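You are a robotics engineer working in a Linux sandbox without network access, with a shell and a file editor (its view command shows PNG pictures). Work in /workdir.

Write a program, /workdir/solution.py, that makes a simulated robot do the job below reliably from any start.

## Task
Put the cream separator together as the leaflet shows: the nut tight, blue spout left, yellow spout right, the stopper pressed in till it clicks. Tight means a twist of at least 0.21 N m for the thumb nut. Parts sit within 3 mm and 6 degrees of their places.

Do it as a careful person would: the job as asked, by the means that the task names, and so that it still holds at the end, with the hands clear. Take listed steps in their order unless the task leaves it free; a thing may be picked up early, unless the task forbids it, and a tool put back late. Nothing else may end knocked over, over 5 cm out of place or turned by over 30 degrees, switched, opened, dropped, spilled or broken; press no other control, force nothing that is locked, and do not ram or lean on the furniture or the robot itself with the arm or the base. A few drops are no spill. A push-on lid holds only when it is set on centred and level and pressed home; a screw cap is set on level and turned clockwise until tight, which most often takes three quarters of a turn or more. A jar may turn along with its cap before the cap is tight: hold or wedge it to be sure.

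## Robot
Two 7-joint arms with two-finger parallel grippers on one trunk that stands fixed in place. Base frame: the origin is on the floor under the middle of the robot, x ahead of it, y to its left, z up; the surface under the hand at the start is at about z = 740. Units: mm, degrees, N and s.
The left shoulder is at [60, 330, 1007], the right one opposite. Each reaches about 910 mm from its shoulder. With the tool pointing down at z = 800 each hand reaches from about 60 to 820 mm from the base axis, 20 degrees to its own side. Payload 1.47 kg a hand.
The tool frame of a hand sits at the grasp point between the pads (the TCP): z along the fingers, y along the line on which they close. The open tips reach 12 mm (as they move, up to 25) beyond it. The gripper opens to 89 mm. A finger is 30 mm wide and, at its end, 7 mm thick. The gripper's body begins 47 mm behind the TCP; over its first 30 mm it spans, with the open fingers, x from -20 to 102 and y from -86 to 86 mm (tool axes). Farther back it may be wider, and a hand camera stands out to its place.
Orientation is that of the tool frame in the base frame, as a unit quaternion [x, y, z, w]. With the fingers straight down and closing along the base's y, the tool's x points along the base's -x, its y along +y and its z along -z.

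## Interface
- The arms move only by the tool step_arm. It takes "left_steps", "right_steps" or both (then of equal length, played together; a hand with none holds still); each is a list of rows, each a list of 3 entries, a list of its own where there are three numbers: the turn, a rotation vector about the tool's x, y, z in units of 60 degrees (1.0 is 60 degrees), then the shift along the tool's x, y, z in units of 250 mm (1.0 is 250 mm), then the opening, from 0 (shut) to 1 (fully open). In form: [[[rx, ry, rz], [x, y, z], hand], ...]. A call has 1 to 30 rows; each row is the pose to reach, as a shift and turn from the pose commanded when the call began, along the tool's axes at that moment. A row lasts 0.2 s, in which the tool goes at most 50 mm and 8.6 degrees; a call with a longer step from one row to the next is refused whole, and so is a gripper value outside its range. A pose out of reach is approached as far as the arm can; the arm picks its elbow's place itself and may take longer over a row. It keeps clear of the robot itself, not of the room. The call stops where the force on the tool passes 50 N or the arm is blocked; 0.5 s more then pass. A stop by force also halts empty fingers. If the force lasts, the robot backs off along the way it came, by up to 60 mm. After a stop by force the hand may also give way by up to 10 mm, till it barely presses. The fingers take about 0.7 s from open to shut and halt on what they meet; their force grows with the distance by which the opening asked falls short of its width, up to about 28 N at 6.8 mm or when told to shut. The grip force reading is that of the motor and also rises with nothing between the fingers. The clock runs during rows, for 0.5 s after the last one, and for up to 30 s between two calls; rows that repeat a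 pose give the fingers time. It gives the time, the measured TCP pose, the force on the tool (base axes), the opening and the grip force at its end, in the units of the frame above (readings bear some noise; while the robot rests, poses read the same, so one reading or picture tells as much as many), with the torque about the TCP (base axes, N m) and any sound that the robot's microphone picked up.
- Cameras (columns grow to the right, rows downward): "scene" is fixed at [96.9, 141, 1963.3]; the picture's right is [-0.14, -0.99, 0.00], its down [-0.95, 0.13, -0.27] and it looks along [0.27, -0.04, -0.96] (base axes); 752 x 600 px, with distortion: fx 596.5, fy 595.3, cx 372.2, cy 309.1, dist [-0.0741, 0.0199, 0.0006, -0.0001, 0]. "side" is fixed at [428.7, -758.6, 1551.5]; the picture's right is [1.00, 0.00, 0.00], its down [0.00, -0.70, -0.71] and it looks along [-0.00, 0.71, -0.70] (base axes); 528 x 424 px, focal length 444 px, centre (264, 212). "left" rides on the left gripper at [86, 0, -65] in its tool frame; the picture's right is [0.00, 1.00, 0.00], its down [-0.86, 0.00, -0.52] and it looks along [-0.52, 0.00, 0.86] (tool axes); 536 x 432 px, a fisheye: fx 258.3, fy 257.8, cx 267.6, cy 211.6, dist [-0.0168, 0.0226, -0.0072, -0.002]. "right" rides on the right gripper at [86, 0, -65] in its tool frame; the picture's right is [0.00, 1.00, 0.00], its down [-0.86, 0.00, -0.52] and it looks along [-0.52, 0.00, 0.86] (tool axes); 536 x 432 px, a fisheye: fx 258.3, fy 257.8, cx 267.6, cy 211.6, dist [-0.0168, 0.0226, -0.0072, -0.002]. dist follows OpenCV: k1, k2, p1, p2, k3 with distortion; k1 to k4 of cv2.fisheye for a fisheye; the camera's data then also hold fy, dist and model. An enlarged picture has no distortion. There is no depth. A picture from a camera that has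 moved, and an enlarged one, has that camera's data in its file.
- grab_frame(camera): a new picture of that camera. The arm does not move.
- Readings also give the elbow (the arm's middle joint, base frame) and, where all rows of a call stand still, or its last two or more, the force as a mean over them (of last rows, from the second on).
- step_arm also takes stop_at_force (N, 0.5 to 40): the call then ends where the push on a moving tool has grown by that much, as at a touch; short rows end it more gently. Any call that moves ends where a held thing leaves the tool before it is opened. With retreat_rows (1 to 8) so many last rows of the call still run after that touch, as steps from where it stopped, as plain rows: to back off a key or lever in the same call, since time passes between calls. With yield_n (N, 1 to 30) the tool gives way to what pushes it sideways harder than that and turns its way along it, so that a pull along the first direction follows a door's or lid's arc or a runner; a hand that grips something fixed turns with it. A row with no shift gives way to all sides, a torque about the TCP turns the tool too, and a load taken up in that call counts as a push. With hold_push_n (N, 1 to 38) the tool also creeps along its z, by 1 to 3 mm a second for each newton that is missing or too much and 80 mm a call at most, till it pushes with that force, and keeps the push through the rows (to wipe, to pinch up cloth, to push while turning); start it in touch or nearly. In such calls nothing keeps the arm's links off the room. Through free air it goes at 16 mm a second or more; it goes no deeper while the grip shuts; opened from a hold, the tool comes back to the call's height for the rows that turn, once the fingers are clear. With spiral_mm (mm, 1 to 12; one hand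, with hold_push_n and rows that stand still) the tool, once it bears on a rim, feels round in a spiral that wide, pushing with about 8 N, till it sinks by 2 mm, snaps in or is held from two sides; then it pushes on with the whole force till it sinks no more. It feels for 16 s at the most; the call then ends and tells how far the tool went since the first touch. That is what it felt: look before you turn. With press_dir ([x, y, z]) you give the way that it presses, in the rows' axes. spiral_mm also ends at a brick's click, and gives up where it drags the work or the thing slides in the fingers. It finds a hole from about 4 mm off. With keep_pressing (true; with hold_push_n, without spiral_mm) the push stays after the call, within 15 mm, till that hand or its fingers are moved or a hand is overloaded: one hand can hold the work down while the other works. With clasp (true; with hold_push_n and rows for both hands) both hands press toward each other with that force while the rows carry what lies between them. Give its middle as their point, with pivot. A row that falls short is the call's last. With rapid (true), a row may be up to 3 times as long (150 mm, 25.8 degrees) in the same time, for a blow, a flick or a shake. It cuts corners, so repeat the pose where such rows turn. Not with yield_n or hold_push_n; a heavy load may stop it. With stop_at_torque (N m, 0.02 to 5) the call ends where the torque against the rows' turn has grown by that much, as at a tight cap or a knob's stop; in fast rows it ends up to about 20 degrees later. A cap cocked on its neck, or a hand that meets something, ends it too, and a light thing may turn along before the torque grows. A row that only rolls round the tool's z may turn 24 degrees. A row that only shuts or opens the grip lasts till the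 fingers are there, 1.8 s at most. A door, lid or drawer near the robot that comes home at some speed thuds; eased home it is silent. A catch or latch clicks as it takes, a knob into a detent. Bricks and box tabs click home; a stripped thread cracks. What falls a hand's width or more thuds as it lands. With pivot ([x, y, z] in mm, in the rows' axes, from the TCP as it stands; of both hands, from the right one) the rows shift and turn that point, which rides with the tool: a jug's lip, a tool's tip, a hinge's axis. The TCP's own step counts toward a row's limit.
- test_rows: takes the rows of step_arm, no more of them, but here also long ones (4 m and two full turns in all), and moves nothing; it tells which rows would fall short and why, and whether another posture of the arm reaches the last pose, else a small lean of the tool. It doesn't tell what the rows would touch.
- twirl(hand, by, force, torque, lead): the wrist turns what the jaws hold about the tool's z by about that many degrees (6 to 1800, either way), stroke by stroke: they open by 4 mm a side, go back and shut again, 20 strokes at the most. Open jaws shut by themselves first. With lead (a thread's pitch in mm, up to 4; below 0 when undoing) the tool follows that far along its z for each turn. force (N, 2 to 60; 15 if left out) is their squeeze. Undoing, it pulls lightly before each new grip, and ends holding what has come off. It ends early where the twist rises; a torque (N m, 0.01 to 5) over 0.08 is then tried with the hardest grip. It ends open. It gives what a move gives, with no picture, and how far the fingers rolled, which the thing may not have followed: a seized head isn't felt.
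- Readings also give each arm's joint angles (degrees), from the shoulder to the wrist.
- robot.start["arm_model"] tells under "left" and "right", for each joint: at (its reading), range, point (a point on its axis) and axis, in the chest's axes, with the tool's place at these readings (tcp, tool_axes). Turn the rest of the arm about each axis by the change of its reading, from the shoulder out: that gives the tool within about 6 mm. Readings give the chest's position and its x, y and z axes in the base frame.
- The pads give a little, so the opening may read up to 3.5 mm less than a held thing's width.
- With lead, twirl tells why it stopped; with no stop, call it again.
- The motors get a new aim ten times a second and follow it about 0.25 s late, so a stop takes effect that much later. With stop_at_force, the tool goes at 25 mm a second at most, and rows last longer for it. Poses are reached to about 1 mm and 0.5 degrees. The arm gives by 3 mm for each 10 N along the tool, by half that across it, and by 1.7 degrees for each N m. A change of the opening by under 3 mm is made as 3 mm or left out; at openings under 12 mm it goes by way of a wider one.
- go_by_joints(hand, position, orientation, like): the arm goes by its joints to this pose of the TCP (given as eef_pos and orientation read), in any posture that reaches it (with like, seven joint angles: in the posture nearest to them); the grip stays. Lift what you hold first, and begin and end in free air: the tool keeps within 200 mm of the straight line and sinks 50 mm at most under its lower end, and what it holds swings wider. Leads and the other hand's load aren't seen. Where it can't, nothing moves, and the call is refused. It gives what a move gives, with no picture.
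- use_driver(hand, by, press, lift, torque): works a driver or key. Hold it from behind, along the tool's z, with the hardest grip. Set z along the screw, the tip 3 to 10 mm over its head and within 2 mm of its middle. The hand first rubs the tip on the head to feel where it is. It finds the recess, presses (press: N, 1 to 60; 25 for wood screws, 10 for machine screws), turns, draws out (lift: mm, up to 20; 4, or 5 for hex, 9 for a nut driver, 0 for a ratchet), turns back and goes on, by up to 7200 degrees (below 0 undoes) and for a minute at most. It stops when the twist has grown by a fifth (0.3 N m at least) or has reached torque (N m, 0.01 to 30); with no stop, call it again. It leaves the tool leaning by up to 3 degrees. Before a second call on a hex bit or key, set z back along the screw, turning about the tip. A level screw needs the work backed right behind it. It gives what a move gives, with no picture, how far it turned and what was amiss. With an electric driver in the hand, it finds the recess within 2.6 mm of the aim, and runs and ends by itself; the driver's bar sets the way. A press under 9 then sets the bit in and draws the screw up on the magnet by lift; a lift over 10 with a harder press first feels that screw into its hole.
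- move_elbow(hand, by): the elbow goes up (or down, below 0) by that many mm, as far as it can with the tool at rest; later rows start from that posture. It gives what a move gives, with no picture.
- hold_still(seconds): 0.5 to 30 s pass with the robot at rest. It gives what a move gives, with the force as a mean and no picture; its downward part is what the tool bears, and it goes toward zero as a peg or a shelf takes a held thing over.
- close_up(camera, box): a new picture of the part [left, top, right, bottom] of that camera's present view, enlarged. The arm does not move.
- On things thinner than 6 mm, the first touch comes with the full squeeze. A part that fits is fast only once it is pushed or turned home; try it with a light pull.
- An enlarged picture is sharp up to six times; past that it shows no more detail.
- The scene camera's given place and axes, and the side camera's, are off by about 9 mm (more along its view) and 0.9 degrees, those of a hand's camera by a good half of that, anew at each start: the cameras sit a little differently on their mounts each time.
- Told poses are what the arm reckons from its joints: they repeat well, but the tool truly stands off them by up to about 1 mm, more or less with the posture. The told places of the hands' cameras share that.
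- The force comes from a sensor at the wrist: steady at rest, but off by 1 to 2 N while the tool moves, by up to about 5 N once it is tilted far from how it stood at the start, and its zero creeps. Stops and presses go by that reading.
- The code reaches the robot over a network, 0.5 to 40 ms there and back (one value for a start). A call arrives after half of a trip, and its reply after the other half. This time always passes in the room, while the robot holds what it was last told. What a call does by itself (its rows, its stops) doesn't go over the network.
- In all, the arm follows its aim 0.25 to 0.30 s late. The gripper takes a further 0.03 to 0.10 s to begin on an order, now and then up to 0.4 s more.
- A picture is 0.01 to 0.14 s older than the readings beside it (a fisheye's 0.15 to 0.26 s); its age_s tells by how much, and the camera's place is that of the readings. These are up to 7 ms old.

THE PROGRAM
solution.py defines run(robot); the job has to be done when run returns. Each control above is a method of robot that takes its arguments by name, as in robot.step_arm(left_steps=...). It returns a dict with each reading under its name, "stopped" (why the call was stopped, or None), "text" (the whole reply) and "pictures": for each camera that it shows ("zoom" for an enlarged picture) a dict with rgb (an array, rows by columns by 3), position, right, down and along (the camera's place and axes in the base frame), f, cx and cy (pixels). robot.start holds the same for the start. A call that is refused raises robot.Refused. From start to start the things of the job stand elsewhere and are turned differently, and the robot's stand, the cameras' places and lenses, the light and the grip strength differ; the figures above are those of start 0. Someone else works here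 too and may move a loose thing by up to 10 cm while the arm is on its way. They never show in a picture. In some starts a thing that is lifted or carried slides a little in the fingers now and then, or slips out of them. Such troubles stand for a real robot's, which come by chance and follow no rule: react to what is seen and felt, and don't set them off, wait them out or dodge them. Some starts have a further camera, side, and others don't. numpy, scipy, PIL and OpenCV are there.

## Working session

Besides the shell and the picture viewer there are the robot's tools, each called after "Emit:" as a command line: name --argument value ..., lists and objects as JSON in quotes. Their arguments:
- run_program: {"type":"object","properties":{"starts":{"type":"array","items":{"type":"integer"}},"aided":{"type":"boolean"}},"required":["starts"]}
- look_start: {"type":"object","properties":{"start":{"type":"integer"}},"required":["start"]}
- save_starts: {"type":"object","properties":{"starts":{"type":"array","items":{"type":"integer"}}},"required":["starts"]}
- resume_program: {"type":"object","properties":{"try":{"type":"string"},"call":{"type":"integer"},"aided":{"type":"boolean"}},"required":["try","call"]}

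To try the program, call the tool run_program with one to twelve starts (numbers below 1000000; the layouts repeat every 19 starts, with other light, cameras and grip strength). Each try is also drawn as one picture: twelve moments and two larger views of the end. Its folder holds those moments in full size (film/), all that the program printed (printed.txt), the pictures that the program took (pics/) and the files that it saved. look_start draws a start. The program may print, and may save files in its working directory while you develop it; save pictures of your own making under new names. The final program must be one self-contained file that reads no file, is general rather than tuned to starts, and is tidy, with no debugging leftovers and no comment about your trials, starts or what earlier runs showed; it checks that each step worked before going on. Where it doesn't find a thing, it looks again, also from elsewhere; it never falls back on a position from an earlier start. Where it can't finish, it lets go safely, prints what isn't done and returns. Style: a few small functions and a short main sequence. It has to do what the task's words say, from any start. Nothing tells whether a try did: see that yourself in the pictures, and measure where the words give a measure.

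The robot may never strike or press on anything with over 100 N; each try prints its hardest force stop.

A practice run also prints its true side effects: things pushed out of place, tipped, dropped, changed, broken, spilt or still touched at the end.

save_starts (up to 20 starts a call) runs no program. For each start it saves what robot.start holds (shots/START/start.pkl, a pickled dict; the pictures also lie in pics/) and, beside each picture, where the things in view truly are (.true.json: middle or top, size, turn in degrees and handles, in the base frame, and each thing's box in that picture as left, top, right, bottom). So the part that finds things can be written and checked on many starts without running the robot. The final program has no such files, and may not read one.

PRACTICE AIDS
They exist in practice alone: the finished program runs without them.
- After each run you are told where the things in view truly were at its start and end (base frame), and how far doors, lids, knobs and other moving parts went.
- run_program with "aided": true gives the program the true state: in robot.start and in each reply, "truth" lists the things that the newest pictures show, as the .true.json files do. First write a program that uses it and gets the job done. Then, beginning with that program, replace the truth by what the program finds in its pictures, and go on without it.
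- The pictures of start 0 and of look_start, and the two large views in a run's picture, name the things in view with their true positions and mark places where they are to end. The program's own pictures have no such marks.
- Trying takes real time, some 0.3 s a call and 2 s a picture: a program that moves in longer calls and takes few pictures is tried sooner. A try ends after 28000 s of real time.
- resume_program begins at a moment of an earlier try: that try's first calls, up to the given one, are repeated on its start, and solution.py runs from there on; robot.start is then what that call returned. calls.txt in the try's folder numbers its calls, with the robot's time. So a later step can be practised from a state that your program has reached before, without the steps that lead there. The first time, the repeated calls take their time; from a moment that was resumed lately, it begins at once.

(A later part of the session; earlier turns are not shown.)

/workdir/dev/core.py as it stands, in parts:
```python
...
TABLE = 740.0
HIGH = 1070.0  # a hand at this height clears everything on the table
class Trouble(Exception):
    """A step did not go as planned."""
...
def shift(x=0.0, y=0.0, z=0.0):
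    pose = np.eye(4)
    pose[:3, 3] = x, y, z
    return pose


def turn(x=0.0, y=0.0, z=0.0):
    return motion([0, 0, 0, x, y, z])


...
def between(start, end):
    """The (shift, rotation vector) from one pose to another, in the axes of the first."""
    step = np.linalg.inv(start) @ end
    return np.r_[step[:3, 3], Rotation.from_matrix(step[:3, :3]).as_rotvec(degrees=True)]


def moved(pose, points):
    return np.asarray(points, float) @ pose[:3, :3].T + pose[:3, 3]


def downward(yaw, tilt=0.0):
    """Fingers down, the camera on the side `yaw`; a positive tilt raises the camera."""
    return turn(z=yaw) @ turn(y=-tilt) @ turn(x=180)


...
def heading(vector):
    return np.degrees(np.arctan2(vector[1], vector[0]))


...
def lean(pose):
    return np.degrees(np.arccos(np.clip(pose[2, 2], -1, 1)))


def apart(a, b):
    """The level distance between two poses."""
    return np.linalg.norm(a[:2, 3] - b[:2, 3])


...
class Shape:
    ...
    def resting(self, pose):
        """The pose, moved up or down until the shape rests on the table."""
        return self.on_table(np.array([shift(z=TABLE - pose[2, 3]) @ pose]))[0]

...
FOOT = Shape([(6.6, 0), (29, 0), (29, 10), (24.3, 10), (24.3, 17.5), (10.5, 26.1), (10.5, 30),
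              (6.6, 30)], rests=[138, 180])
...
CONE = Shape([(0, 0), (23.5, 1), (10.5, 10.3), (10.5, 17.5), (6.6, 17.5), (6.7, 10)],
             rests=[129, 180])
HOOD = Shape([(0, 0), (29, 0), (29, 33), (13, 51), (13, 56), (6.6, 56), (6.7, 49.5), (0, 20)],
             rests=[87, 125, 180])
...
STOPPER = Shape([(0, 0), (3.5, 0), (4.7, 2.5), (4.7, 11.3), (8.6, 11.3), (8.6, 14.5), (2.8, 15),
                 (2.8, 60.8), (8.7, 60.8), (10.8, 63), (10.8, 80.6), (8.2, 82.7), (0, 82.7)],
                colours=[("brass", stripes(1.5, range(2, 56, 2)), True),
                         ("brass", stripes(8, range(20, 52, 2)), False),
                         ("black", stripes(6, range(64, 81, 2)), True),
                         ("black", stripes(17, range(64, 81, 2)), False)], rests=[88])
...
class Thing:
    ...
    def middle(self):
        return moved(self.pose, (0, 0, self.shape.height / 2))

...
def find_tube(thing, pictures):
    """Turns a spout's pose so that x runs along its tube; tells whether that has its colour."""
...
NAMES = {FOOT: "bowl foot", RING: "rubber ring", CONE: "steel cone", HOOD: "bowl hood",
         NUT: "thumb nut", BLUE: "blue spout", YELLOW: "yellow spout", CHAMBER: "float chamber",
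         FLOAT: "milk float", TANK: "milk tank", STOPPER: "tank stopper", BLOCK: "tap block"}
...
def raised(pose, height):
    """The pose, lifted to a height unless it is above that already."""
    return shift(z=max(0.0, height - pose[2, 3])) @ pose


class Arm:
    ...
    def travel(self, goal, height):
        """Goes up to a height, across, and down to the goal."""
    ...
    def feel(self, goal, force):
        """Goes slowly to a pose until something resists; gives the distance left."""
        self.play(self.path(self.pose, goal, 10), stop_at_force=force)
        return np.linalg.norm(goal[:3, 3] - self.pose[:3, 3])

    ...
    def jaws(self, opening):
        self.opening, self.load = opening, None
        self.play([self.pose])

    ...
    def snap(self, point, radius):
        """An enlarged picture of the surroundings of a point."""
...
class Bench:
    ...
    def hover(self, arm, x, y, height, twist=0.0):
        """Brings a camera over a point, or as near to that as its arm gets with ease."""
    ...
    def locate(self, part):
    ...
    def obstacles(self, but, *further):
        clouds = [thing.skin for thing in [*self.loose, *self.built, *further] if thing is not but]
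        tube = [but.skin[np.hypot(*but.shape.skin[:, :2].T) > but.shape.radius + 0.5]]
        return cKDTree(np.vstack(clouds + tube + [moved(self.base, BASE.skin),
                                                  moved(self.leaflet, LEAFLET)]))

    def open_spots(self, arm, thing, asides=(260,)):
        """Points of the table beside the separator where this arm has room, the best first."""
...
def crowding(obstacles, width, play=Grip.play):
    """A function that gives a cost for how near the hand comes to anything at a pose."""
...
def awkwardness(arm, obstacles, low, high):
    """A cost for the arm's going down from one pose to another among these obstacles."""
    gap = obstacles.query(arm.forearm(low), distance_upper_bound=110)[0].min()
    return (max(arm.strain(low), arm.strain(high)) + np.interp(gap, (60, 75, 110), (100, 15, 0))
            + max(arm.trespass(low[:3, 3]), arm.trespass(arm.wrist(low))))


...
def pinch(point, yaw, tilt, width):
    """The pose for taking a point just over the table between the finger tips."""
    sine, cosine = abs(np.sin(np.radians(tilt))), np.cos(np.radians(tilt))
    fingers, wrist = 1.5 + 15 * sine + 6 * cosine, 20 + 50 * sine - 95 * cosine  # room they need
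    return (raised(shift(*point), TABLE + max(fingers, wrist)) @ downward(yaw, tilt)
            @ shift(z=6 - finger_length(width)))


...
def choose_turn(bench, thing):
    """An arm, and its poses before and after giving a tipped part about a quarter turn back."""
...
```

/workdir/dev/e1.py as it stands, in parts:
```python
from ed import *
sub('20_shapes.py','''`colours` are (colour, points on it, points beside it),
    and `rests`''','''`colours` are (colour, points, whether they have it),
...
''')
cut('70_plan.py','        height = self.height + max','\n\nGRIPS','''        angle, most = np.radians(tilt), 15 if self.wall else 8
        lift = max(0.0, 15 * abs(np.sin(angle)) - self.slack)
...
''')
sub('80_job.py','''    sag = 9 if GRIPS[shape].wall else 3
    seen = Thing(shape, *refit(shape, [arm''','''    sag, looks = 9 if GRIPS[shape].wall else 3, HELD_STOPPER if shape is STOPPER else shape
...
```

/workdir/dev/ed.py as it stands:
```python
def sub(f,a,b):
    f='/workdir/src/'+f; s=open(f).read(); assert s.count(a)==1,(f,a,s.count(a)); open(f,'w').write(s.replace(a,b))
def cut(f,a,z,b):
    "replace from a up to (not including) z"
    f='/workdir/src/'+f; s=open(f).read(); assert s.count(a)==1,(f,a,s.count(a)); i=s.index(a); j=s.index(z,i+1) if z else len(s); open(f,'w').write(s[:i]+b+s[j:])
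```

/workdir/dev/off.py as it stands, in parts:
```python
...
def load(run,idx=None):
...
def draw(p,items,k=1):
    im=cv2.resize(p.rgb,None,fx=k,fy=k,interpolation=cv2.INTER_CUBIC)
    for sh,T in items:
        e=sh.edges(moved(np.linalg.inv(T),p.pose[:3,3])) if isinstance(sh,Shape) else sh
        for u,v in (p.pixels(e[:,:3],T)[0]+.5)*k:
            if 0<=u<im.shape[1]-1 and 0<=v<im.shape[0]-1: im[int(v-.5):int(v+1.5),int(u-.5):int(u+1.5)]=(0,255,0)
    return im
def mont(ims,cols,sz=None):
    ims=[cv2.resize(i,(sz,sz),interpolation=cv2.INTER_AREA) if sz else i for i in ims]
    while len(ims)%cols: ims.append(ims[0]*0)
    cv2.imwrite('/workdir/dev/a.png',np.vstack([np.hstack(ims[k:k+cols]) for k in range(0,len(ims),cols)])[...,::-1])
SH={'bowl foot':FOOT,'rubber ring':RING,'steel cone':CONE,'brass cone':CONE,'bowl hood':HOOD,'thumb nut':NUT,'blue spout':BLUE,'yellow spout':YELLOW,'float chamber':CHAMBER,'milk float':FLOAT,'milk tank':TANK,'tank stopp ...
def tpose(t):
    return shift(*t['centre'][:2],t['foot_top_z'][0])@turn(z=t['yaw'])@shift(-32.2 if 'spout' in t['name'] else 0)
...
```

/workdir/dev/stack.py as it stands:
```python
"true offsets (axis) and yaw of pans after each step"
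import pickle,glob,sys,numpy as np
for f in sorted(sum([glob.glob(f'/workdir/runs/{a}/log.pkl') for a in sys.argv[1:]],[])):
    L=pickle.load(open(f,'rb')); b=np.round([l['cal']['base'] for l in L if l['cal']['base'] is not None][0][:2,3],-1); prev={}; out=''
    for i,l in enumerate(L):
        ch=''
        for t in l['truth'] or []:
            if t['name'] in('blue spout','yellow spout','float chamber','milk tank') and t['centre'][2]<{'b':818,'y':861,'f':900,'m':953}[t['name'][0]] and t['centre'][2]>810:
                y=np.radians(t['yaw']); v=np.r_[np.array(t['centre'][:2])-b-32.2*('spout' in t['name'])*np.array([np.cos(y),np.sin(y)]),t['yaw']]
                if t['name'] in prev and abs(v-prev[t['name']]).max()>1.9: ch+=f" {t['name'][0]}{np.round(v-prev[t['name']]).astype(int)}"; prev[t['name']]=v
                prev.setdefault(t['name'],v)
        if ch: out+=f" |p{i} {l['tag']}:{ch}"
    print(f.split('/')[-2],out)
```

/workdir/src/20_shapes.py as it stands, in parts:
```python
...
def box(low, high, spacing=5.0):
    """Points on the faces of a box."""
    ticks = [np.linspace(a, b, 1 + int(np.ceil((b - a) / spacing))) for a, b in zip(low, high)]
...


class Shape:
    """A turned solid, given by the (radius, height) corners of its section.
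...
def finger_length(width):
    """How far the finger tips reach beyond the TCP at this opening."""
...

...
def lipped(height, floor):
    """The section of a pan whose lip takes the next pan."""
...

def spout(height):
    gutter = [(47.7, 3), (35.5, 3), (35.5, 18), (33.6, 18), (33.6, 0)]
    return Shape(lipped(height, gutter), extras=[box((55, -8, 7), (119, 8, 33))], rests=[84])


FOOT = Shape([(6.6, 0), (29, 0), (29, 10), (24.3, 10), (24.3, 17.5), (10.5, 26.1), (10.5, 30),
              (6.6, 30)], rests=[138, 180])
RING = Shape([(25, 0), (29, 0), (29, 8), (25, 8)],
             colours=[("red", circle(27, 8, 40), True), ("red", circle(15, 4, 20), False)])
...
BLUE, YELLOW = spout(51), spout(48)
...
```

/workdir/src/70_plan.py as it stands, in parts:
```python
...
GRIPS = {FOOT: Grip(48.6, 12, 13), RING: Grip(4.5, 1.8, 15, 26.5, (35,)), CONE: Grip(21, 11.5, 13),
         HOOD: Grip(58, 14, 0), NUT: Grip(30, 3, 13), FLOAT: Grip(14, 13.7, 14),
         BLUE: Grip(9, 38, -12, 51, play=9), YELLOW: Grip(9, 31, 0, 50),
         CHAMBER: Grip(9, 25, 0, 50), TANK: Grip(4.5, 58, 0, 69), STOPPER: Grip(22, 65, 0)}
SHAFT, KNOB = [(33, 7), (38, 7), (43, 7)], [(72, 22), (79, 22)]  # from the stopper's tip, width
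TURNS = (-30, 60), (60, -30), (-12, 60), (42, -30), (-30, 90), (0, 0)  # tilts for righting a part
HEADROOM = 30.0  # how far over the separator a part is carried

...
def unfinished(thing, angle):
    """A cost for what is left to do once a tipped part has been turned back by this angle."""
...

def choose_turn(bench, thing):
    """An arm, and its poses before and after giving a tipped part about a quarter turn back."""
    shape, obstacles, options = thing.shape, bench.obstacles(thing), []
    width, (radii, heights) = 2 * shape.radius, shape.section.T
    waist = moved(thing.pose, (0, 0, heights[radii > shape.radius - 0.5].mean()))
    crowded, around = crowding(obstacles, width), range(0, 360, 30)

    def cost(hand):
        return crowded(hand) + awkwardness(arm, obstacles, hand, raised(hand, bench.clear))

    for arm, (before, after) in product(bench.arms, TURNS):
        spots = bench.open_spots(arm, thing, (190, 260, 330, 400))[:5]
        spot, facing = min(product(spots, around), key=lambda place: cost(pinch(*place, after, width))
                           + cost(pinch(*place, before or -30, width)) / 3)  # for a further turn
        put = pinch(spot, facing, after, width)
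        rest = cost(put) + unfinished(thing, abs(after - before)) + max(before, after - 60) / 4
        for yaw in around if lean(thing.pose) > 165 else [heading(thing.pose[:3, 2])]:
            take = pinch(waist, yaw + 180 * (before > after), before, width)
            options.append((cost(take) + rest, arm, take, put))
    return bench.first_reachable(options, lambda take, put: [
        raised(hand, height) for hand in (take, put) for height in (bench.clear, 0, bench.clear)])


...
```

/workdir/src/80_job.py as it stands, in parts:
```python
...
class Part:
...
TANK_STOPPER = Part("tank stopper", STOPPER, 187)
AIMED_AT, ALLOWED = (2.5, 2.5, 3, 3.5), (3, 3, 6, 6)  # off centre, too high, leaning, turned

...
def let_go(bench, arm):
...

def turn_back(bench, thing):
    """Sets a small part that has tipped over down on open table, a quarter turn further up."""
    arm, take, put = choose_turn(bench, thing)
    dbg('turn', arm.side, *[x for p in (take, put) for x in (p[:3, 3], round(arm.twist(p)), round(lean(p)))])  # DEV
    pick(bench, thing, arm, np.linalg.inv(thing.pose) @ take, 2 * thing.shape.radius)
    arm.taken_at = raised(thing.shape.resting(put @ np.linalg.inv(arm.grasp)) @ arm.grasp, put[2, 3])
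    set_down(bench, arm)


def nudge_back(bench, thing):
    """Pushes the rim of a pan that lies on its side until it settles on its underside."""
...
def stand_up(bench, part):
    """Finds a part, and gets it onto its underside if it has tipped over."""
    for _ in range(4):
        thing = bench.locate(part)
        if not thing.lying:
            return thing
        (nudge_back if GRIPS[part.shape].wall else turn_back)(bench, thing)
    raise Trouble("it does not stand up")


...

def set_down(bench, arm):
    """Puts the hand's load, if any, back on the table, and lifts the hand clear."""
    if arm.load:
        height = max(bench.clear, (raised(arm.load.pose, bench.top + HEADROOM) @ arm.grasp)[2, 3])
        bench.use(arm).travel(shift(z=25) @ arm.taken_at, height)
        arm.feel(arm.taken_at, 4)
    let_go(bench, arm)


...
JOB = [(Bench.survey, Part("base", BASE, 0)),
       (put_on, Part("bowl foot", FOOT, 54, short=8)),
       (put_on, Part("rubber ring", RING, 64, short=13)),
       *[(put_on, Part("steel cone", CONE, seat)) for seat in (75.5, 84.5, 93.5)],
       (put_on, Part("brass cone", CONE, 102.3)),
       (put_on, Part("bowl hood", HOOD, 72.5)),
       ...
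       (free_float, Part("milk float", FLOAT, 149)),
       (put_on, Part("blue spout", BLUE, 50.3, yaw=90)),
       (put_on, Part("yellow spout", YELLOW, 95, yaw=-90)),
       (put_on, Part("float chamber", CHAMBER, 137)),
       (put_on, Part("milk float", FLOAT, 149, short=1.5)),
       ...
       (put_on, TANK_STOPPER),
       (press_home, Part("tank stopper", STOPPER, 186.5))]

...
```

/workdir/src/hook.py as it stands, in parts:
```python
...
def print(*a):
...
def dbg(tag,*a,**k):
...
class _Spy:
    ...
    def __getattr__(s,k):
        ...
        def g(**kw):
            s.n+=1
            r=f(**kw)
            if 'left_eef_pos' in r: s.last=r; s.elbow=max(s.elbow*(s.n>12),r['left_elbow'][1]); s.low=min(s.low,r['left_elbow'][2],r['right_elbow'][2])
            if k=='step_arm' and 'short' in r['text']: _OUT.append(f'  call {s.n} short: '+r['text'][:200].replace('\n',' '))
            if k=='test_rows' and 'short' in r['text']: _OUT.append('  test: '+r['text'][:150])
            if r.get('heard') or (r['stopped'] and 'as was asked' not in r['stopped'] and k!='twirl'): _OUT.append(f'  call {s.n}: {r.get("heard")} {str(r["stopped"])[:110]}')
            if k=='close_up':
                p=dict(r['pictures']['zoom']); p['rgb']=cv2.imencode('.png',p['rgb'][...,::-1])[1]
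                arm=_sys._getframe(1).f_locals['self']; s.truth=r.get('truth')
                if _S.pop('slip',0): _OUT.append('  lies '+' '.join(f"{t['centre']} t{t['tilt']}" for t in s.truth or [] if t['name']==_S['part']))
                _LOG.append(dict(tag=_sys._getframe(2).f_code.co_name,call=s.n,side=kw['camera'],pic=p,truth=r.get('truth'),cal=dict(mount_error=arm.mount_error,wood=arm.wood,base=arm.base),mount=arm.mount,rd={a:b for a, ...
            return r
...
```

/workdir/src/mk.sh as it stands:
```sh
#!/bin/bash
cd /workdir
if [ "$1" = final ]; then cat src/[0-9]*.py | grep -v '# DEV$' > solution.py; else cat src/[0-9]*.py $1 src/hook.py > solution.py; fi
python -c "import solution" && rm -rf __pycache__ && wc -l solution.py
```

```bash
cd /workdir/dev; cat > fake.py <<'EOF'
"a synthetic bench from a saved start"
from off import *
import json
def mk(k,skip=()):
    T=json.load(open(f'/workdir/shots/{k}/pics/000_scene.true.json'))['things']
    bl=[t for t in T if t['name']=='tap block']; xy=np.array(bl[0]['centre'][:2])-(140,260) if bl else np.array([480,0.])
    b=object.__new__(Bench); b.base=shift(np.round((xy[0]-30)/50)*50+30,np.round(xy[1]/50)*50,TABLE); b.built=[]; b.arms=[]
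    for s in('left','right'):
        a=object.__new__(Arm); a.side=s; a.sign=1 if s=='left' else -1; a.shoulder=np.array([60,330.*a.sign,1007]); a.load=None; a.home=shift(300,a.sign*max(330,a.sign*b.base[1,3]+370),HIGH); b.arms.append(a)
    b.arms[1].partner,b.arms[0].partner=b.arms; b.leaflet=b.base@shift(300,300)
    b.loose=[Thing(SH[t['name']],tpose(t),1,t['name']) for t in T if t['name'] in SH and 'stopper' not in t['name'] and t['name'] not in skip]
    b.first_reachable=lambda o,s:min(o,key=lambda x:x[0]); return b
EOF
cat > turns.py <<'EOF'
"which turn is chosen for tipped parts at random places"
from fake import *
from multiprocessing import Pool
def one(k):
    b=mk(k,('bowl foot','rubber ring','steel cone','brass cone','bowl hood')); rnd=np.random.default_rng(k); out=[]
    for sh,tilt in ((HOOD,125),(HOOD,87),(CONE,129),(FOOT,138)):
        while True:
            xy=b.base[:2,3]+(rnd.uniform(-150,200),rnd.uniform(-420,420)); t=Thing(sh,sh.resting(shift(*xy,760)@turn(z=rnd.uniform(0,360))@turn(y=tilt)),1)
            if b.obstacles(t).query(t.skin)[0].min()>2 and apart(t.pose,b.base)>120: break
        s=f'{NAMES[sh][-4:]}{tilt}:'
        for _ in range(3):
            c,arm,take,put=choose_turn(b,t); s+=f' {c:.0f}{arm.side[0]}({180-lean(take):.0f},{180-lean(put):.0f})'
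            t.pose=sh.resting(put@np.linalg.inv(take)@t.pose); s+=f'>{lean(t.pose):.0f}'
            if lean(t.pose)<75 or c>=100: break
        out.append(s)
    return ' | '.join(out)
print('\n'.join(Pool(2).map(one,range(19))))
EOF
time python turns.py
```

```text
hood125: 24l(30,60)>35 | hood87: 34l(30,60)>3 | cone129: 92l(42,30)>57 | foot138: 43l(30,60)>48
hood125: 45l(30,60)>35 | hood87: 54l(12,60)>15 | cone129: 32l(12,60)>57 | foot138: 53r(30,60)>48
hood125: 129r(30,90)>5 | hood87: 16l(30,60)>3 | cone129: 32r(30,90)>9 | foot138: 27l(30,90)>18
hood125: 66r(30,60)>35 | hood87: 17r(12,60)>15 | cone129: 123l(30,60)>39 | foot138: 30r(30,60)>48
hood125: 61r(30,60)>35 | hood87: 64r(0,0)>87 41r(60,30)>3 | cone129: 50l(42,30)>57 | foot138: 63l(0,0)>138 24l(30,60)>48
hood125: 63r(0,0)>125 61r(0,0)>125 61r(0,0)>125 | hood87: 11l(30,60)>3 | cone129: 25l(12,60)>57 | foot138: 27l(30,60)>48
hood125: 42l(30,60)>35 | hood87: 69r(0,0)>87 35r(30,60)>3 | cone129: 28l(30,60)>39 | foot138: 213r(60,30)>48
hood125: 24l(30,90)>5 | hood87: 11l(30,60)>3 | cone129: 61r(0,0)>129 47r(30,60)>39 | foot138: 27l(30,60)>48
hood125: 59l(30,60)>35 | hood87: 28l(30,60)>3 | cone129: 122l(30,60)>39 | foot138: 68r(0,0)>138 60r(0,0)>138 60r(0,0)>138
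hood125: 54r(60,30)>35 | hood87: 18l(12,60)>15 | cone129: 25l(30,60)>39 | foot138: 37l(30,60)>48
hood125: 30r(30,60)>35 | hood87: 32l(30,60)>3 | cone129: 25l(30,60)>39 | foot138: 27l(30,60)>48
hood125: 63r(0,0)>125 21r(30,60)>35 | hood87: 16r(12,60)>15 | cone129: 119r(30,60)>39 | foot138: 34l(30,60)>48
hood125: 50l(30,60)>35 | hood87: 37l(12,60)>15 | cone129: 157r(30,60)>39 | foot138: 64l(0,0)>138 24l(30,60)>48
hood125: 76r(0,0)>125 25l(30,60)>35 | hood87: 18r(12,60)>15 | cone129: 55r(42,30)>57 | foot138: 61l(60,30)>48
hood125: 68l(0,0)>125 21l(30,90)>5 | hood87: 39l(60,30)>3 | cone129: 23l(30,90)>9 | foot138: 51l(30,60)>48
hood125: 27l(30,60)>35 | hood87: 19l(12,60)>15 | cone129: 58l(30,60)>39 | foot138: 66l(30,60)>48
hood125: 25l(30,60)>35 | hood87: 13l(30,60)>3 | cone129: 127l(12,60)>57 | foot138: 49l(30,60)>48
hood125: 70r(60,30)>35 | hood87: 58r(12,60)>15 | cone129: 28l(30,60)>39 | foot138: 28l(30,60)>48
hood125: 67l(30,60)>35 | hood87: 93l(42,30)>15 | cone129: 148l(12,60)>57 | foot138: 60l(0,0)>138 23l(30,60)>48
real	2m11.088s
user	4m11.413s
sys	0m0.499s
```

```bash
cd /workdir/dev; grep -n "TURNS\|def unfinished\|short=1.5" ../src/*.py; cat > /tmp/e.py <<'EOF'
from ed import *
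sub('70_plan.py', '''TURNS = (-30, 60), (60, -30), (-12, 60), (42, -30), (-30, 90), (0, 0)  # tilts for righting a part
''','''TURNS = [(-30, 60), (60, -30), (-12, 60), (42, -30), (-30, 90)]  # tilts for righting a part
''')
sub('70_plan.py','def choose_turn(bench, thing):','def choose_turn(bench, thing, turns):')
sub('70_plan.py','product(bench.arms, TURNS)','product(bench.arms, turns)')
sub('80_job.py','def turn_back(bench, thing):','def turn_back(bench, thing, turns):')
sub('80_job.py','choose_turn(bench, thing)','choose_turn(bench, thing, turns)')
sub('80_job.py','''    for _ in range(4):
        thing = bench.locate(part)
        if not thing.lying:
            return thing
        (nudge_back if GRIPS[part.shape].wall else turn_back)(bench, thing)
''','''    for count in range(4):
        thing = bench.locate(part)
        if not thing.lying:
            return thing
        if GRIPS[part.shape].wall:
            nudge_back(bench, thing)
        else:
            turn_back(bench, thing, TURNS if count else TURNS + [(0, 0)])
''')
EOF
PYTHONPATH=. python /tmp/e.py
sed -i 's/for _ in range(3):/for n in range(3):/; s/choose_turn(b,t)/choose_turn(b,t,TURNS if n else TURNS+[(0,0)])/; s/map(one,range(19))/map(one,[4,5,8,6])/' turns.py; python turns.py
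```

```text
../src/70_plan.py:27:TURNS = (-30, 60), (60, -30), (-12, 60), (42, -30), (-30, 90), (0, 0)  # tilts for righting a part
../src/70_plan.py:90:def unfinished(thing, angle):
../src/70_plan.py:110:    for arm, (before, after) in product(bench.arms, TURNS):
../src/80_job.py:305:       (put_on, Part("milk float", FLOAT, 149, short=1.5)),
hood125: 61r(30,60)>35 | hood87: 64r(0,0)>87 41r(60,30)>3 | cone129: 50l(42,30)>57 | foot138: 63l(0,0)>138 24l(30,60)>48
hood125: 63r(0,0)>125 187r(30,90)>5 | hood87: 11l(30,60)>3 | cone129: 25l(12,60)>57 | foot138: 27l(30,60)>48
hood125: 59l(30,60)>35 | hood87: 28l(30,60)>3 | cone129: 122l(30,60)>39 | foot138: 68r(0,0)>138 70r(30,60)>48
hood125: 42l(30,60)>35 | hood87: 69r(0,0)>87 35r(30,60)>3 | cone129: 28l(30,60)>39 | foot138: 213r(60,30)>48
```

```bash
cd /workdir/dev; cat > /tmp/t.py <<'EOF'
from fake import *
k=5
b=mk(k,('bowl foot','rubber ring','steel cone','brass cone','bowl hood')); rnd=np.random.default_rng(k); sh,tilt=HOOD,125
while True:
    xy=b.base[:2,3]+(rnd.uniform(-150,200),rnd.uniform(-420,420)); t=Thing(sh,sh.resting(shift(*xy,760)@turn(z=rnd.uniform(0,360))@turn(y=tilt)),1)
    if b.obstacles(t).query(t.skin)[0].min()>2 and apart(t.pose,b.base)>120: break
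print(b.base[:2,3],t.middle,[(x.name[:8],x.middle[:2].round()) for x in b.loose])
ob=b.obstacles(t); cr=crowding(ob,58)
for arm in b.arms:
    for s in b.open_spots(arm,t,(190,260,330,400))[:8]:
        print(arm.side,s,[ (min((round(cr(h)+awkwardness(arm,ob,h,raised(h,b.clear))),f) for f in range(0,360,30) for h in [pinch(s,f,tl,58)])) for tl in (-30,60,90)])
c,arm,take,put=choose_turn(b,t,TURNS+[(0,0)]); print(c,arm.side,put[:3,3],heading(put[:3,0]))
EOF
PYTHONPATH=. python /tmp/t.py
```

```text
Traceback (most recent call last):
  File "/tmp/t.py", line 1, in <module>
    from fake import *
  File "/workdir/dev/fake.py", line 2, in <module>
    from off import *
  File "/workdir/dev/off.py", line 4, in <module>
    from core import *
  File "/workdir/dev/core.py", line 10, in <module>
    import cv2
ModuleNotFoundError: No module named 'cv2'
```

```bash
cd /workdir/dev; echo $PYTHONPATH; cp /tmp/t.py t.py; python t.py
```

```text
[480. -50.] [ 494.83 -425.05  766.71] [('blue spo', array([ 386., -204.])), ('yellow s', array([ 549., -258.])), ('float ch', array([ 393., -392.])), ('milk flo', array([546., 273.])), ('milk tan', array([ 597., -514.])), ('thumb nu', array([396., -17.])), ('tap bloc', array([620., 210.]))]
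left [380. 210. 740.] [(5, 0), (7, 210), (19, 60)]
left [380. 280. 740.] [(5, 0), (8, 120), (18, 60)]
left [380. 350. 740.] [(5, 0), (11, 120), (16, 120)]
left [380. 140. 740.] [(5, 0), (6, 210), (18, 30)]
left [440. 350. 740.] [(5, 0), (6, 120), (11, 120)]
left [440. 140. 740.] [(5, 0), (6, 210), (17, 30)]
left [440. 210. 740.] [(5, 0), (12, 240), (18, 60)]
left [500. 140. 740.] [(5, 0), (10, 240), (17, 30)]
right [ 500. -380.  740.] [(100, 0), (104, 240), (131, 330)]
right [ 500. -450.  740.] [(100, 0), (103, 240), (126, 0)]
right [ 440. -310.  740.] [(100, 0), (112, 270), (118, 300)]
right [ 380. -310.  740.] [(100, 0), (115, 240), (83, 0)]
right [ 440. -450.  740.] [(100, 0), (106, 210), (74, 90)]
right [ 500. -310.  740.] [(100, 0), (110, 240), (122, 330)]
right [ 440. -240.  740.] [(100, 0), (108, 270), (116, 300)]
right [ 380. -450.  740.] [(100, 0), (106, 210), (56, 30)]
63.35427133311953 right [ 500.  -380.   762.7] 0.0
```

```bash
cd /workdir/dev; cat > e.py <<'EOF'
from ed import *
sub('80_job.py','''def set_down(bench, arm):''','''def points_true(bench, arm, part):
    """Whether the tube of a spout on the separator points the way it should."""
    place = part.place(arm.base)
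    spout, end = Thing(part.shape, place, 0), moved(place, (TUBE_END, 0, 15))
    seen = find_tube(spout, [bench.hover(arm, *end[:2], bench.clear).snap(end, 80)])
    dbg('tube', spout, place)  # DEV
    return seen and abs(between(place, spout.pose)[5]) < AIMED_AT[3]


def align(bench, part):
    """Guides a spout's tube back between the fingers if it has turned under the later parts."""
    arm = bench.arms[part.yaw < 0]
    if not points_true(bench, arm, part):
        hand = (part.place(arm.base) @ shift(TUBE_END - 15, 0, 8) @ downward(0, -20)
                @ shift(z=-finger_length(TUBE_WIDTH)))
        arm.opening = 60
        arm.travel(shift(z=35) @ hand, bench.clear)
        if arm.feel(hand, 4) < 3:
            arm.jaws(TUBE_WIDTH + 1)
        let_go(bench, arm)
        if not points_true(bench, arm, part):
            raise Trouble("its tube does not point the right way")


def set_down(bench, arm):''')
sub('80_job.py','''AIMED_AT, ALLOWED =''','''BLUE_SPOUT = Part("blue spout", BLUE, 50.3, yaw=90)
YELLOW_SPOUT = Part("yellow spout", YELLOW, 95, yaw=-90)
AIMED_AT, ALLOWED =''')
sub('80_job.py','''       (put_on, Part("blue spout", BLUE, 50.3, yaw=90)),
       (put_on, Part("yellow spout", YELLOW, 95, yaw=-90)),
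''','''       (put_on, BLUE_SPOUT),
       (put_on, YELLOW_SPOUT),
''')
sub('80_job.py','''STOPPER, 186.5))]''','''STOPPER, 186.5)),
       (align, BLUE_SPOUT),
       (align, YELLOW_SPOUT)]''')
sub('20_shapes.py','''def spout(height):
    gutter = [(47.7, 3), (35.5, 3), (35.5, 18), (33.6, 18), (33.6, 0)]
    return Shape(lipped(height, gutter), extras=[box((55, -8, 7), (119, 8, 33))], rests=[84])


''','''def spout(height):
    gutter = [(47.7, 3), (35.5, 3), (35.5, 18), (33.6, 18), (33.6, 0)]
    tube = box((55, -TUBE_WIDTH / 2, 7), (TUBE_END, TUBE_WIDTH / 2, 33))
    return Shape(lipped(height, gutter), extras=[tube], rests=[84])


TUBE_END, TUBE_WIDTH = 119, 16
''')
EOF
python e.py
cat > y.py <<'EOF'

# ---- dev harness: spouts put on askew
import dataclasses as _dc
_job=list(JOB); _run0=run
def run(robot):
    k=int(abs(robot.start['left_eef_pos'][0]*10))%2
    JOB[:]=[(a,_dc.replace(p,yaw=p.yaw+((6,-7),(-5,0.5))[k][p.shape is YELLOW]) if a is put_on and p.shape in (BLUE,YELLOW) else p) for a,p in _job]
    _run0(robot)
EOF
cd ..; src/mk.sh dev/y.py
```

```text
1531 solution.py
```

Emit:
run_program --starts '[110,113,114,116]' --aided true

```text
start 110: the program ran to its end; ended at 1106 s after 693 calls; force stops 0; side effects: none; picture: runs/038_start110/film.png
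truly, at the start (base frame, mm): bowl foot middle [280.0, 7.0, 755.0], turned -129.0 degrees; rubber ring middle [325.0, -158.0, 744.0], turned -58.0 degrees; steel cone middle [385.0, 34.0, 749.0], turned 66.0 degrees; steel cone middle [378.0, 368.0, 749.0], turned 9.0 degrees; steel cone middle [289.0, 193.0, 749.0], turned 55.0 degrees; brass cone middle [634.0, -75.0, 749.0], turned -85.0 degrees; bowl hood middle [371.0, 182.0, 768.0], turned 96.0 degrees; blue spout middle [306.0, -317.0, 765.0], turned -93.0 degrees; yellow spout middle [574.0, -226.0, 764.0], turned -169.0 degrees; float chamber middle [397.0, -556.0, 761.0], turned -73.0 degrees; milk float middle [496.0, 329.0, 751.0], turned -39.0 degrees; milk tank middle [666.0, -500.0, 777.0], turned -91.0 degrees; thumb nut middle [439.0, 197.0, 747.0], turned 110.0 degrees; tank stopper middle [584.0, 31.0, 750.0], turned 43.0 degrees; tap block middle [570.0, 160.0, 751.0], turned -90.0 degrees; separator leaflet middle [806.0, 213.0, 873.0], turned -90.0 degrees
truly, at the end (base frame, mm): bowl foot middle [430.0, -100.0, 809.0], turned -159.0 degrees; rubber ring middle [430.0, -100.0, 808.0], turned -176.0 degrees; steel cone middle [430.0, -100.0, 833.0], turned 50.0 degrees; steel cone middle [430.0, -100.0, 842.0], turned -52.0 degrees; steel cone middle [430.0, -100.0, 824.0], turned 23.0 degrees; brass cone middle [430.0, -100.0, 851.0], turned -83.0 degrees; bowl hood middle [429.0, -100.0, 840.0], turned 82.0 degrees; blue spout middle [429.0, -68.0, 816.0], turned 94.0 degrees; yellow spout middle [432.0, -132.0, 859.0], turned -91.0 degrees; float chamber middle [432.0, -99.0, 898.0], turned 6.0 degrees; milk float middle [433.0, -99.0, 900.0], turned -80.0 degrees; milk tank middle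 [432.0, -99.0, 951.0], turned -55.0 degrees; thumb nut middle [430.0, -100.0, 876.0], turned 159.0 degrees; tank stopper middle [432.0, -99.0, 968.0], turned 47.0 degrees
(rubber ring): it does not go down ont | arator is put together. | base [430 -100] elbow 444 1095 real 1292

start 113: the program ran to its end; ended at 1001 s after 616 calls; force stops 0; side effects: none; picture: runs/038_start113/film.png
truly, at the start (base frame, mm): bowl foot middle [428.0, 88.0, 755.0], turned 156.0 degrees; rubber ring middle [403.0, 223.0, 744.0], turned 47.0 degrees; steel cone middle [711.0, 67.0, 749.0], turned -163.0 degrees; steel cone middle [695.0, 397.0, 749.0], turned 13.0 degrees; steel cone middle [451.0, 444.0, 749.0], turned 50.0 degrees; brass cone middle [517.0, 361.0, 749.0], turned 178.0 degrees; bowl hood middle [552.0, 475.0, 768.0], turned -115.0 degrees; blue spout middle [429.0, -239.0, 765.0], turned -94.0 degrees; yellow spout middle [715.0, -217.0, 764.0], turned 71.0 degrees; float chamber middle [412.0, -422.0, 761.0], turned -100.0 degrees; milk float middle [514.0, 222.0, 751.0], turned -48.0 degrees; milk tank middle [594.0, -455.0, 777.0], turned -147.0 degrees; thumb nut middle [555.0, 145.0, 747.0], turned 85.0 degrees; tank stopper middle [717.0, 178.0, 750.0], turned 79.0 degrees
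truly, at the end (base frame, mm): bowl foot middle [530.0, 0.0, 809.0], turned -173.0 degrees; rubber ring middle [531.0, 0.0, 808.0], turned -36.0 degrees; steel cone middle [530.0, 0.0, 833.0], turned 154.0 degrees; steel cone middle [530.0, 0.0, 824.0], turned 34.0 degrees; steel cone middle [530.0, 0.0, 842.0], turned 3.0 degrees; brass cone middle [530.0, 0.0, 851.0], turned 150.0 degrees; bowl hood middle [530.0, 0.0, 840.0], turned -159.0 degrees; blue spout middle [530.0, 33.0, 816.0], turned 92.0 degrees; yellow spout middle [532.0, -31.0, 859.0], turned -92.0 degrees; float chamber middle [533.0, 2.0, 898.0], turned -50.0 degrees; milk float middle [532.0, 2.0, 900.0], turned -73.0 degrees; milk tank middle [534.0, 2.0, 951.0], turned -96.0 degrees; thumb nut middle [530.0, 0.0, 875.0], turned 118.0 degrees; tank stopper middle [534.0, 2.0, 968.0], turned -145.0 degrees
arator is put together. | base [530 -0] elbow 391 1145 real 1202

start 114: the program ran to its end; ended at 1019 s after 652 calls; force stops 0; side effects: none; picture: runs/038_start114/film.png
truly, at the start (base frame, mm): bowl foot middle [315.0, 180.0, 755.0], turned -111.0 degrees; rubber ring middle [369.0, 333.0, 744.0], turned 68.0 degrees; steel cone middle [432.0, 590.0, 749.0], turned -4.0 degrees; steel cone middle [719.0, 162.0, 749.0], turned -12.0 degrees; steel cone middle [404.0, 440.0, 749.0], turned 84.0 degrees; brass cone middle [468.0, 362.0, 749.0], turned 35.0 degrees; bowl hood middle [256.0, 294.0, 768.0], turned 64.0 degrees; blue spout middle [334.0, -36.0, 765.0], turned 105.0 degrees; yellow spout middle [488.0, -131.0, 764.0], turned -90.0 degrees; float chamber middle [405.0, -345.0, 761.0], turned 105.0 degrees; milk float middle [272.0, 439.0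, 751.0], turned 55.0 degrees; milk tank middle [651.0, -259.0, 777.0], turned 70.0 degrees; thumb nut middle [420.0, 211.0, 747.0], turned 137.0 degrees; tank stopper middle [684.0, 109.0, 750.0], turned -57.0 degrees; tap block middle [570.0, 360.0, 751.0], turned -90.0 degrees
truly, at the end (base frame, mm): bowl foot middle [430.0, 100.0, 809.0], turned -83.0 degrees; rubber ring middle [430.0, 100.0, 808.0], turned -44.0 degrees; steel cone middle [430.0, 100.0, 833.0], turned -66.0 degrees; steel cone middle [430.0, 100.0, 842.0], turned -72.0 degrees; steel cone middle [430.0, 100.0, 824.0], turned 67.0 degrees; brass cone middle [430.0, 100.0, 851.0], turned 2.0 degrees; bowl hood middle [430.0, 99.0, 840.0], turned 45.0 degrees; blue spout middle [429.0, 132.0, 816.0], turned 94.0 degrees; yellow spout middle [432.0, 69.0, 859.0], turned -91.0 degrees; float chamber middle [432.0, 101.0, 898.0], turned 156.0 degrees; milk float middle [432.0, 100.0, 900.0], turned 32.0 degrees; milk tank middle [433.0, 101.0, 951.0], turned 121.0 degrees; thumb nut middle [430.0, 100.0, 876.0], turned -168.0 degrees; tank stopper middle [433.0, 101.0, 968.0], turned 54.0 degrees; tap block middle [570.0, 360.0, 751.0], turned -90.0 degrees
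arator is put together. | base [430 100] elbow 531 1130 real 1229

start 116: the program ran to its end; ended at 1147 s after 688 calls; force stops 0; side effects: none; picture: runs/038_start116/film.png
truly, at the start (base frame, mm): bowl foot middle [323.0, -156.0, 755.0], turned 61.0 degrees; rubber ring middle [363.0, -44.0, 744.0], turned -146.0 degrees; steel cone middle [353.0, 120.0, 749.0], turned -47.0 degrees; steel cone middle [379.0, 252.0, 749.0], turned 75.0 degrees; steel cone middle [469.0, 18.0, 749.0], turned -43.0 degrees; brass cone middle [510.0, 125.0, 749.0], turned -126.0 degrees; bowl hood middle [343.0, 350.0, 768.0], turned -161.0 degrees; blue spout middle [333.0, -322.0, 765.0], turned -91.0 degrees; yellow spout middle [675.0, -225.0, 764.0], turned -86.0 degrees; float chamber middle [385.0, -502.0, 761.0], turned -69.0 degrees; milk float middle [657.0, 48.0, 751.0], turned 136.0 degrees; milk tank middle [622.0, -566.0, 777.0], turned 163.0 degrees; thumb nut middle [541.0, 17.0, 747.0], turned -43.0 degrees; tank stopper middle [741.0, -15.0, 750.0], turned -83.0 degrees
truly, at the end (base frame, mm): bowl foot middle [480.0, -100.0, 809.0], turned 76.0 degrees; rubber ring middle [480.0, -101.0, 808.0], turned 77.0 degrees; steel cone middle [480.0, -100.0, 833.0], turned -64.0 degrees; steel cone middle [480.0, -100.0, 824.0], turned 45.0 degrees; steel cone middle [480.0, -100.0, 842.0], turned -105.0 degrees; brass cone middle [480.0, -100.0, 851.0], turned -138.0 degrees; bowl hood middle [481.0, -101.0, 840.0], turned 96.0 degrees; blue spout middle [480.0, -69.0, 816.0], turned 88.0 degrees; yellow spout middle [480.0, -132.0, 859.0], turned -89.0 degrees; float chamber middle [480.0, -100.0, 898.0], turned -22.0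 degrees; milk float middle [479.0, -99.0, 900.0], turned 123.0 degrees; milk tank middle [480.0, -99.0, 951.0], turned -150.0 degrees; thumb nut middle [480.0, -100.0, 876.0], turned -21.0 degrees; tank stopper middle [480.0, -99.0, 968.0], turned -142.0 degrees
arator is put together. | base [482 -99] elbow 574 1093 real 1381
```

```bash
cd /workdir; for s in 110 113 114 116; do echo "# $s"; grep -A100 '== align blue' runs/038_start$s/dbg.txt | cut -c1-150; done; python dev/stack.py '038*'; python dev/sm.py '038*' | cut -c1-130 | uniq -w 30 | grep -v tube
```

```text
# 110
== align blue spout call 656 t 1046 cpu 146
 elbow right -93 [-2.0 -42.0 -20.0 132.0 -13.0 88.0 -16.0] [-12.0 -40.0 -13.0 133.0 -8.0 87.0 -22.0]
 tube p121 ev0 d[-0.0 0.0 0.0 0.0 0.0 5.0] err[-0.1 -1.4 -0.2] lean0/0
 tube p122 ev0 d[0.0 0.0 0.0 0.0 0.0 1.0] err[-0.8 -0.3 -0.2] lean0/0
== align yellow spout call 674 t 1077 cpu 146
 tube p123 ev0 d[0.0 0.0 0.0 0.0 0.0 -8.0] err[-0.7 -0.2 0.0] lean0/0
 tube p124 ev0 d[0.0 0.0 0.0 0.0 0.0 1.0] err[-1.7 -0.4 0.0] lean0/0
!! The separator is put together. (call 693, pic 124)
# 113
== align blue spout call 580 t 941 cpu 140
 tube p111 ev0 d[0.0 0.0 0.0 0.0 0.0 6.0] err[-0.3 -1.2 -0.2] lean0/0
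 tube p112 ev0 d[0.0 -0.0 -0.0 0.0 0.0 0.0] err[0.0 0.0 -0.2] lean0/0
== align yellow spout call 597 t 970 cpu 140
 tube p113 ev0 d[0.0 0.0 0.0 0.0 0.0 -10.0] err[0.5 0.2 0.0] lean0/0
 tube p114 ev0 d[0.0 0.0 0.0 0.0 0.0 1.0] err[-1.3 -1.3 0.0] lean0/0
!! The separator is put together. (call 616, pic 114)
# 114
== align blue spout call 619 t 967 cpu 149
 tube p117 ev0 d[-0.0 0.0 0.0 0.0 0.0 6.0] err[0.3 0.1 -0.2] lean0/0
 tube p118 ev0 d[-0.0 -0.0 0.0 0.0 0.0 1.0] err[0.1 0.3 -0.2] lean0/0
== align yellow spout call 633 t 990 cpu 149
 tube p119 ev0 d[0.0 -0.0 0.0 0.0 0.0 -11.0] err[-0.8 -0.2 0.0] lean0/0
 tube p120 ev0 d[0.0 0.0 0.0 0.0 0.0 1.0] err[-2.1 -0.7 0.0] lean0/0
!! The separator is put together. (call 652, pic 120)
# 116
== align blue spout call 652 t 1087 cpu 172
 tube p121 ev0 d[0.0 0.0 0.0 0.0 0.0 -5.0] err[1.3 0.8 -0.2] lean0/0
 tube p122 ev0 d[0.0 0.0 -0.0 0.0 0.0 -1.0] err[2.0 1.9 -0.2] lean0/0
== align yellow spout call 669 t 1119 cpu 173
 tube p123 ev0 d[0.0 -0.0 -0.0 0.0 0.0 4.0] err[1.6 -0.6 0.0] lean0/0
 tube p124 ev0 d[0.0 -0.0 -0.0 0.0 0.0 1.0] err[0.9 -0.6 0.0] lean0/0
!! The separator is put together. (call 688, pic 124)
038_start110  |p122 tube blue spout: b[ 1 -1 -4] y[ 1  0 -3] f[ 1  1 -3] m[ 1  0 -3] |p124 tube yellow spout: b[1 0 3] y[2 0 8] f[1 1 7] m[1 0 7]
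038_start113  |p112 tube blue spout: b[ 0 -1 -5] y[ 1  0 -4] f[ 2 -1 -4] m[ 1  1 -4] |p114 tube yellow spout: y[3 2 9] f[1 2 9] m[2 1 9]
038_start114  |p118 tube blue spout: b[ 0  0 -5] y[ 0  0 -4] f[ 1  0 -4] m[ 1  1 -4] |p120 tube yellow spout: b[2 0 4] y[ 2  1 11] f[ 2  0 10] m[ 2  0 10]
038_start116  |p122 tube blue spout: b[-1 -1  4] y[-1  0  3] f[0 1 3] m[-1  1  3] |p124 tube yellow spout: y[ 0  0 -2] f[ 0  0 -2]
# 110 L 15
== rubber ring call 118
!! put_on (rubber ring): it does not go down onto its seat (call 160, pic 30)
== tank stopper call 593
 held p116 ev15 d[2.6 0.2 1.6 3.8 11.4 0.1] err[0.4 -0.7 -4.9] lean56/45 w6.6
== align blue spout call 656
== align yellow spout call 674
# 113 L 18
== align blue spout call 580
== align yellow spout call 597
# 114 L 0
== free_stopper milk tank call 484
 cost 100.35398529199209
== tank stopper call 552
 held p111 ev17 d[6.5 -1.0 -4.3 3.9 8.5 0.1] err[-2.3 5.1 -4.4] lean54/45 w6.8
 held p112 ev23 d[10.9 -1.3 1.5 0 -20.4 0.1] err[0.8 1.3 -5.1] lean20/9 w21.6
 held p113 ev25 d[-4.4 0.2 2.9 0.9 4.7 0] err[0.9 1.3 -7.6] lean5/11 w21.6
 held p114 ev24 d[0.5 -0.3 -0.7 0 0 0] err[0.5 1.1 -7.1] lean0/6 w21.6
== align blue spout call 619
== align yellow spout call 633
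# 116 L 2
== steel cone call 153
 inspect p34 ev23 d[0.4 -0.5 1.5 -0.4 0.9 0] err[2.1 0.3 1.7] lean1/2
== free_stopper milk tank call 521
 cost 65.5484795896743
== align blue spout call 652
== align yellow spout call 669
```

```bash
cd /workdir; grep -A22 '== put_on tank stopper' runs/038_start114/dbg.txt | cut -c1-150;  grep -A14 '== put_on tank stopper' runs/038_start110/dbg.txt | cut -c1-150; grep -A16 '== put_on rubber' runs/038_start110/dbg.txt | cut -c1-150; cd dev; cat > t.py <<'EOF'
from off import *
ims=[]
for run,idx in (('038_start114',[111,112,113,114]),('038_start110',[116,117])):
    A,P=load(run,idx)
    for i in idx:
        p=P[i]; ims.append(draw(p,[(STOPPER,p.fits[0][1])]))
mont(ims,3,480)
EOF
python t.py
```

```text
== put_on tank stopper call 552 t 869 cpu 143
 confirm p109 ev24 d[-0.3 -0.2 0.0 -0.0 0.0 0.2] err[-0.1 0.2 0.0] lean88/88
 cost 3.799847468111547
 plan left tw-5 tilt-15 [387 363 770]
 hover p110 ev32 d[-0.3 0.2 0.0 -0.0 -0.0 0.4] err[-0.4 0.1 0.0] lean88/88
 held p111 ev17 d[6.5 -1.0 -4.3 3.9 8.5 0.1] err[-2.3 5.1 -4.4] lean54/45 w6.8
 elbow right -142 [38.0 -40.0 -37.0 134.0 22.0 75.0 -87.0] [11.0 -32.0 -18.0 132.0 35.0 83.0 -100.0]
 held p112 ev23 d[10.9 -1.3 1.5 -0.0 -20.4 0.1] err[0.8 1.3 -5.1] lean20/9 w21.6
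 held p113 ev25 d[-4.4 0.2 2.9 0.9 4.7 -0.0] err[0.9 1.3 -7.6] lean5/11 w21.6
 held p114 ev24 d[0.5 -0.3 -0.7 -0.0 0.0 -0.0] err[0.5 1.1 -7.1] lean0/6 w21.6
 lower [-0.3 0.4 -0.5]
 inspect p115 ev28 d[0.2 0.4 -0.5 0.0 0.0 0.0] err[-0.6 -0.2 -1.1] lean0/0
== press_home tank stopper call 606 t 947 cpu 149
 press 15 [2.0 -0.9 1.0] False
  call 614: snap None
 press 26 [1.9 -0.8 0.2] True
 inspect p116 ev30 d[0.7 1.0 -0.5 0.0 0.0 0.0] err[0.4 0.1 -0.6] lean0/0
== align blue spout call 619 t 967 cpu 149
 tube p117 ev0 d[-0.0 0.0 0.0 0.0 0.0 6.0] err[0.3 0.1 -0.2] lean0/0
 tube p118 ev0 d[-0.0 -0.0 0.0 0.0 0.0 1.0] err[0.1 0.3 -0.2] lean0/0
== align yellow spout call 633 t 990 cpu 149
 tube p119 ev0 d[0.0 -0.0 0.0 0.0 0.0 -11.0] err[-0.8 -0.2 0.0] lean0/0
 tube p120 ev0 d[0.0 0.0 0.0 0.0 0.0 1.0] err[-2.1 -0.7 0.0] lean0/0
== put_on tank stopper call 593 t 950 cpu 140
 elbow right -91 [-3.0 -42.0 -19.0 133.0 -13.0 87.0 -16.0] [-13.0 -40.0 -13.0 133.0 -8.0 86.0 -22.0]
 confirm p114 ev24 d[-0.7 -1.5 0.0 -0.0 -0.0 -1.3] err[-0.1 -0.9 0.0] lean88/88
 cost 0.02837793623224136
 plan left tw-3 tilt0 [591 26 768]
 hover p115 ev32 d[-0.2 -0.2 0.0 0.0 -0.0 -0.6] err[-0.1 -0.7 0.0] lean88/88
 held p116 ev15 d[2.6 0.2 1.6 3.8 11.4 0.1] err[0.4 -0.7 -4.9] lean56/45 w6.6
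 elbow left 113 [31.0 -50.0 -18.0 137.0 -14.0 92.0 19.0] [24.0 -49.0 -14.0 138.0 -11.0 91.0 14.0]
 held p117 ev24 d[9.1 0.5 0.3 -0.6 -11.4 -0.0] err[-0.8 0.0 -1.8] lean12/12 w21.7
 held p118 ev22 d[0.0 0.4 0.0 0.0 0.0 -0.0] err[0.1 0.1 -1.9] lean0/0 w21.7
 lower [0.3 -0.2 -0.9]
 inspect p119 ev29 d[-0.5 0.6 -0.5 0.0 0.0 -0.0] err[-0.9 -0.6 -1.1] lean0/0
== press_home tank stopper call 645 t 1031 cpu 145
 press 15 [1.6 1.1 0.7] False
 press 26 [2.8 2.5 0.5] False
== put_on rubber ring call 118 t 172 cpu 61
 confirm p25 ev33 d[0.2 0.4 0.0 0.0 0.0 0.0] err[0.4 0.2 0.0] lean0/0
 elbow right -92 [-3.0 -42.0 -19.0 133.0 -13.0 87.0 -17.0] [-13.0 -40.0 -12.0 134.0 -8.0 86.0 -22.0]
 plan left tw91 tilt35 [317 -133 771] tw-70 tilt35 [456 -106 835]
 hover p26 ev30 d[-0.4 -0.2 0.0 0.0 0.0 0.0] err[-0.0 0.1 0.0] lean0/0
 held p27 ev26 d[0.2 1.4 3.0 -7.7 0.9 0.0] err[0.6 0.3 -0.4] lean6/1 w4.5
 held p28 ev23 d[-0.1 -0.4 -0.2 -0.0 -0.0 -0.0] err[0.6 -0.1 0.3] lean0/5 w4.5
 lower [0.3 0.4 11.3]
 held p29 ev22 d[-0.3 -0.2 0.4 0.0 0.0 0.0] err[0.8 -0.3 -0.1] lean0/5 w4.5
 lower [1.0 0.9 8.1]
 held p30 ev22 d[0.3 -0.4 0.3 -0.0 -0.0 0.0] err[0.3 -0.5 0.3] lean0/5 w4.5
 lower [1.5 -0.3 10.6]
!! put_on (rubber ring): it does not go down onto its seat (call 160, pic 30)
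 elbow left 99 [26.0 -50.0 -16.0 138.0 -12.0 91.0 16.0] [20.0 -49.0 -12.0 138.0 -9.0 90.0 12.0]
 confirm p33 ev32 d[0.0 0.1 0.0 0.0 0.0 0.0] err[-0.6 0.1 0.0] lean0/0
 plan left tw91 tilt35 [318 -134 771] tw-70 tilt35 [456 -106 835]
 hover p34 ev30 d[-0.1 -0.2 0.0 0.0 0.0 0.0] err[-0.7 -0.1 0.0] lean0/0
```

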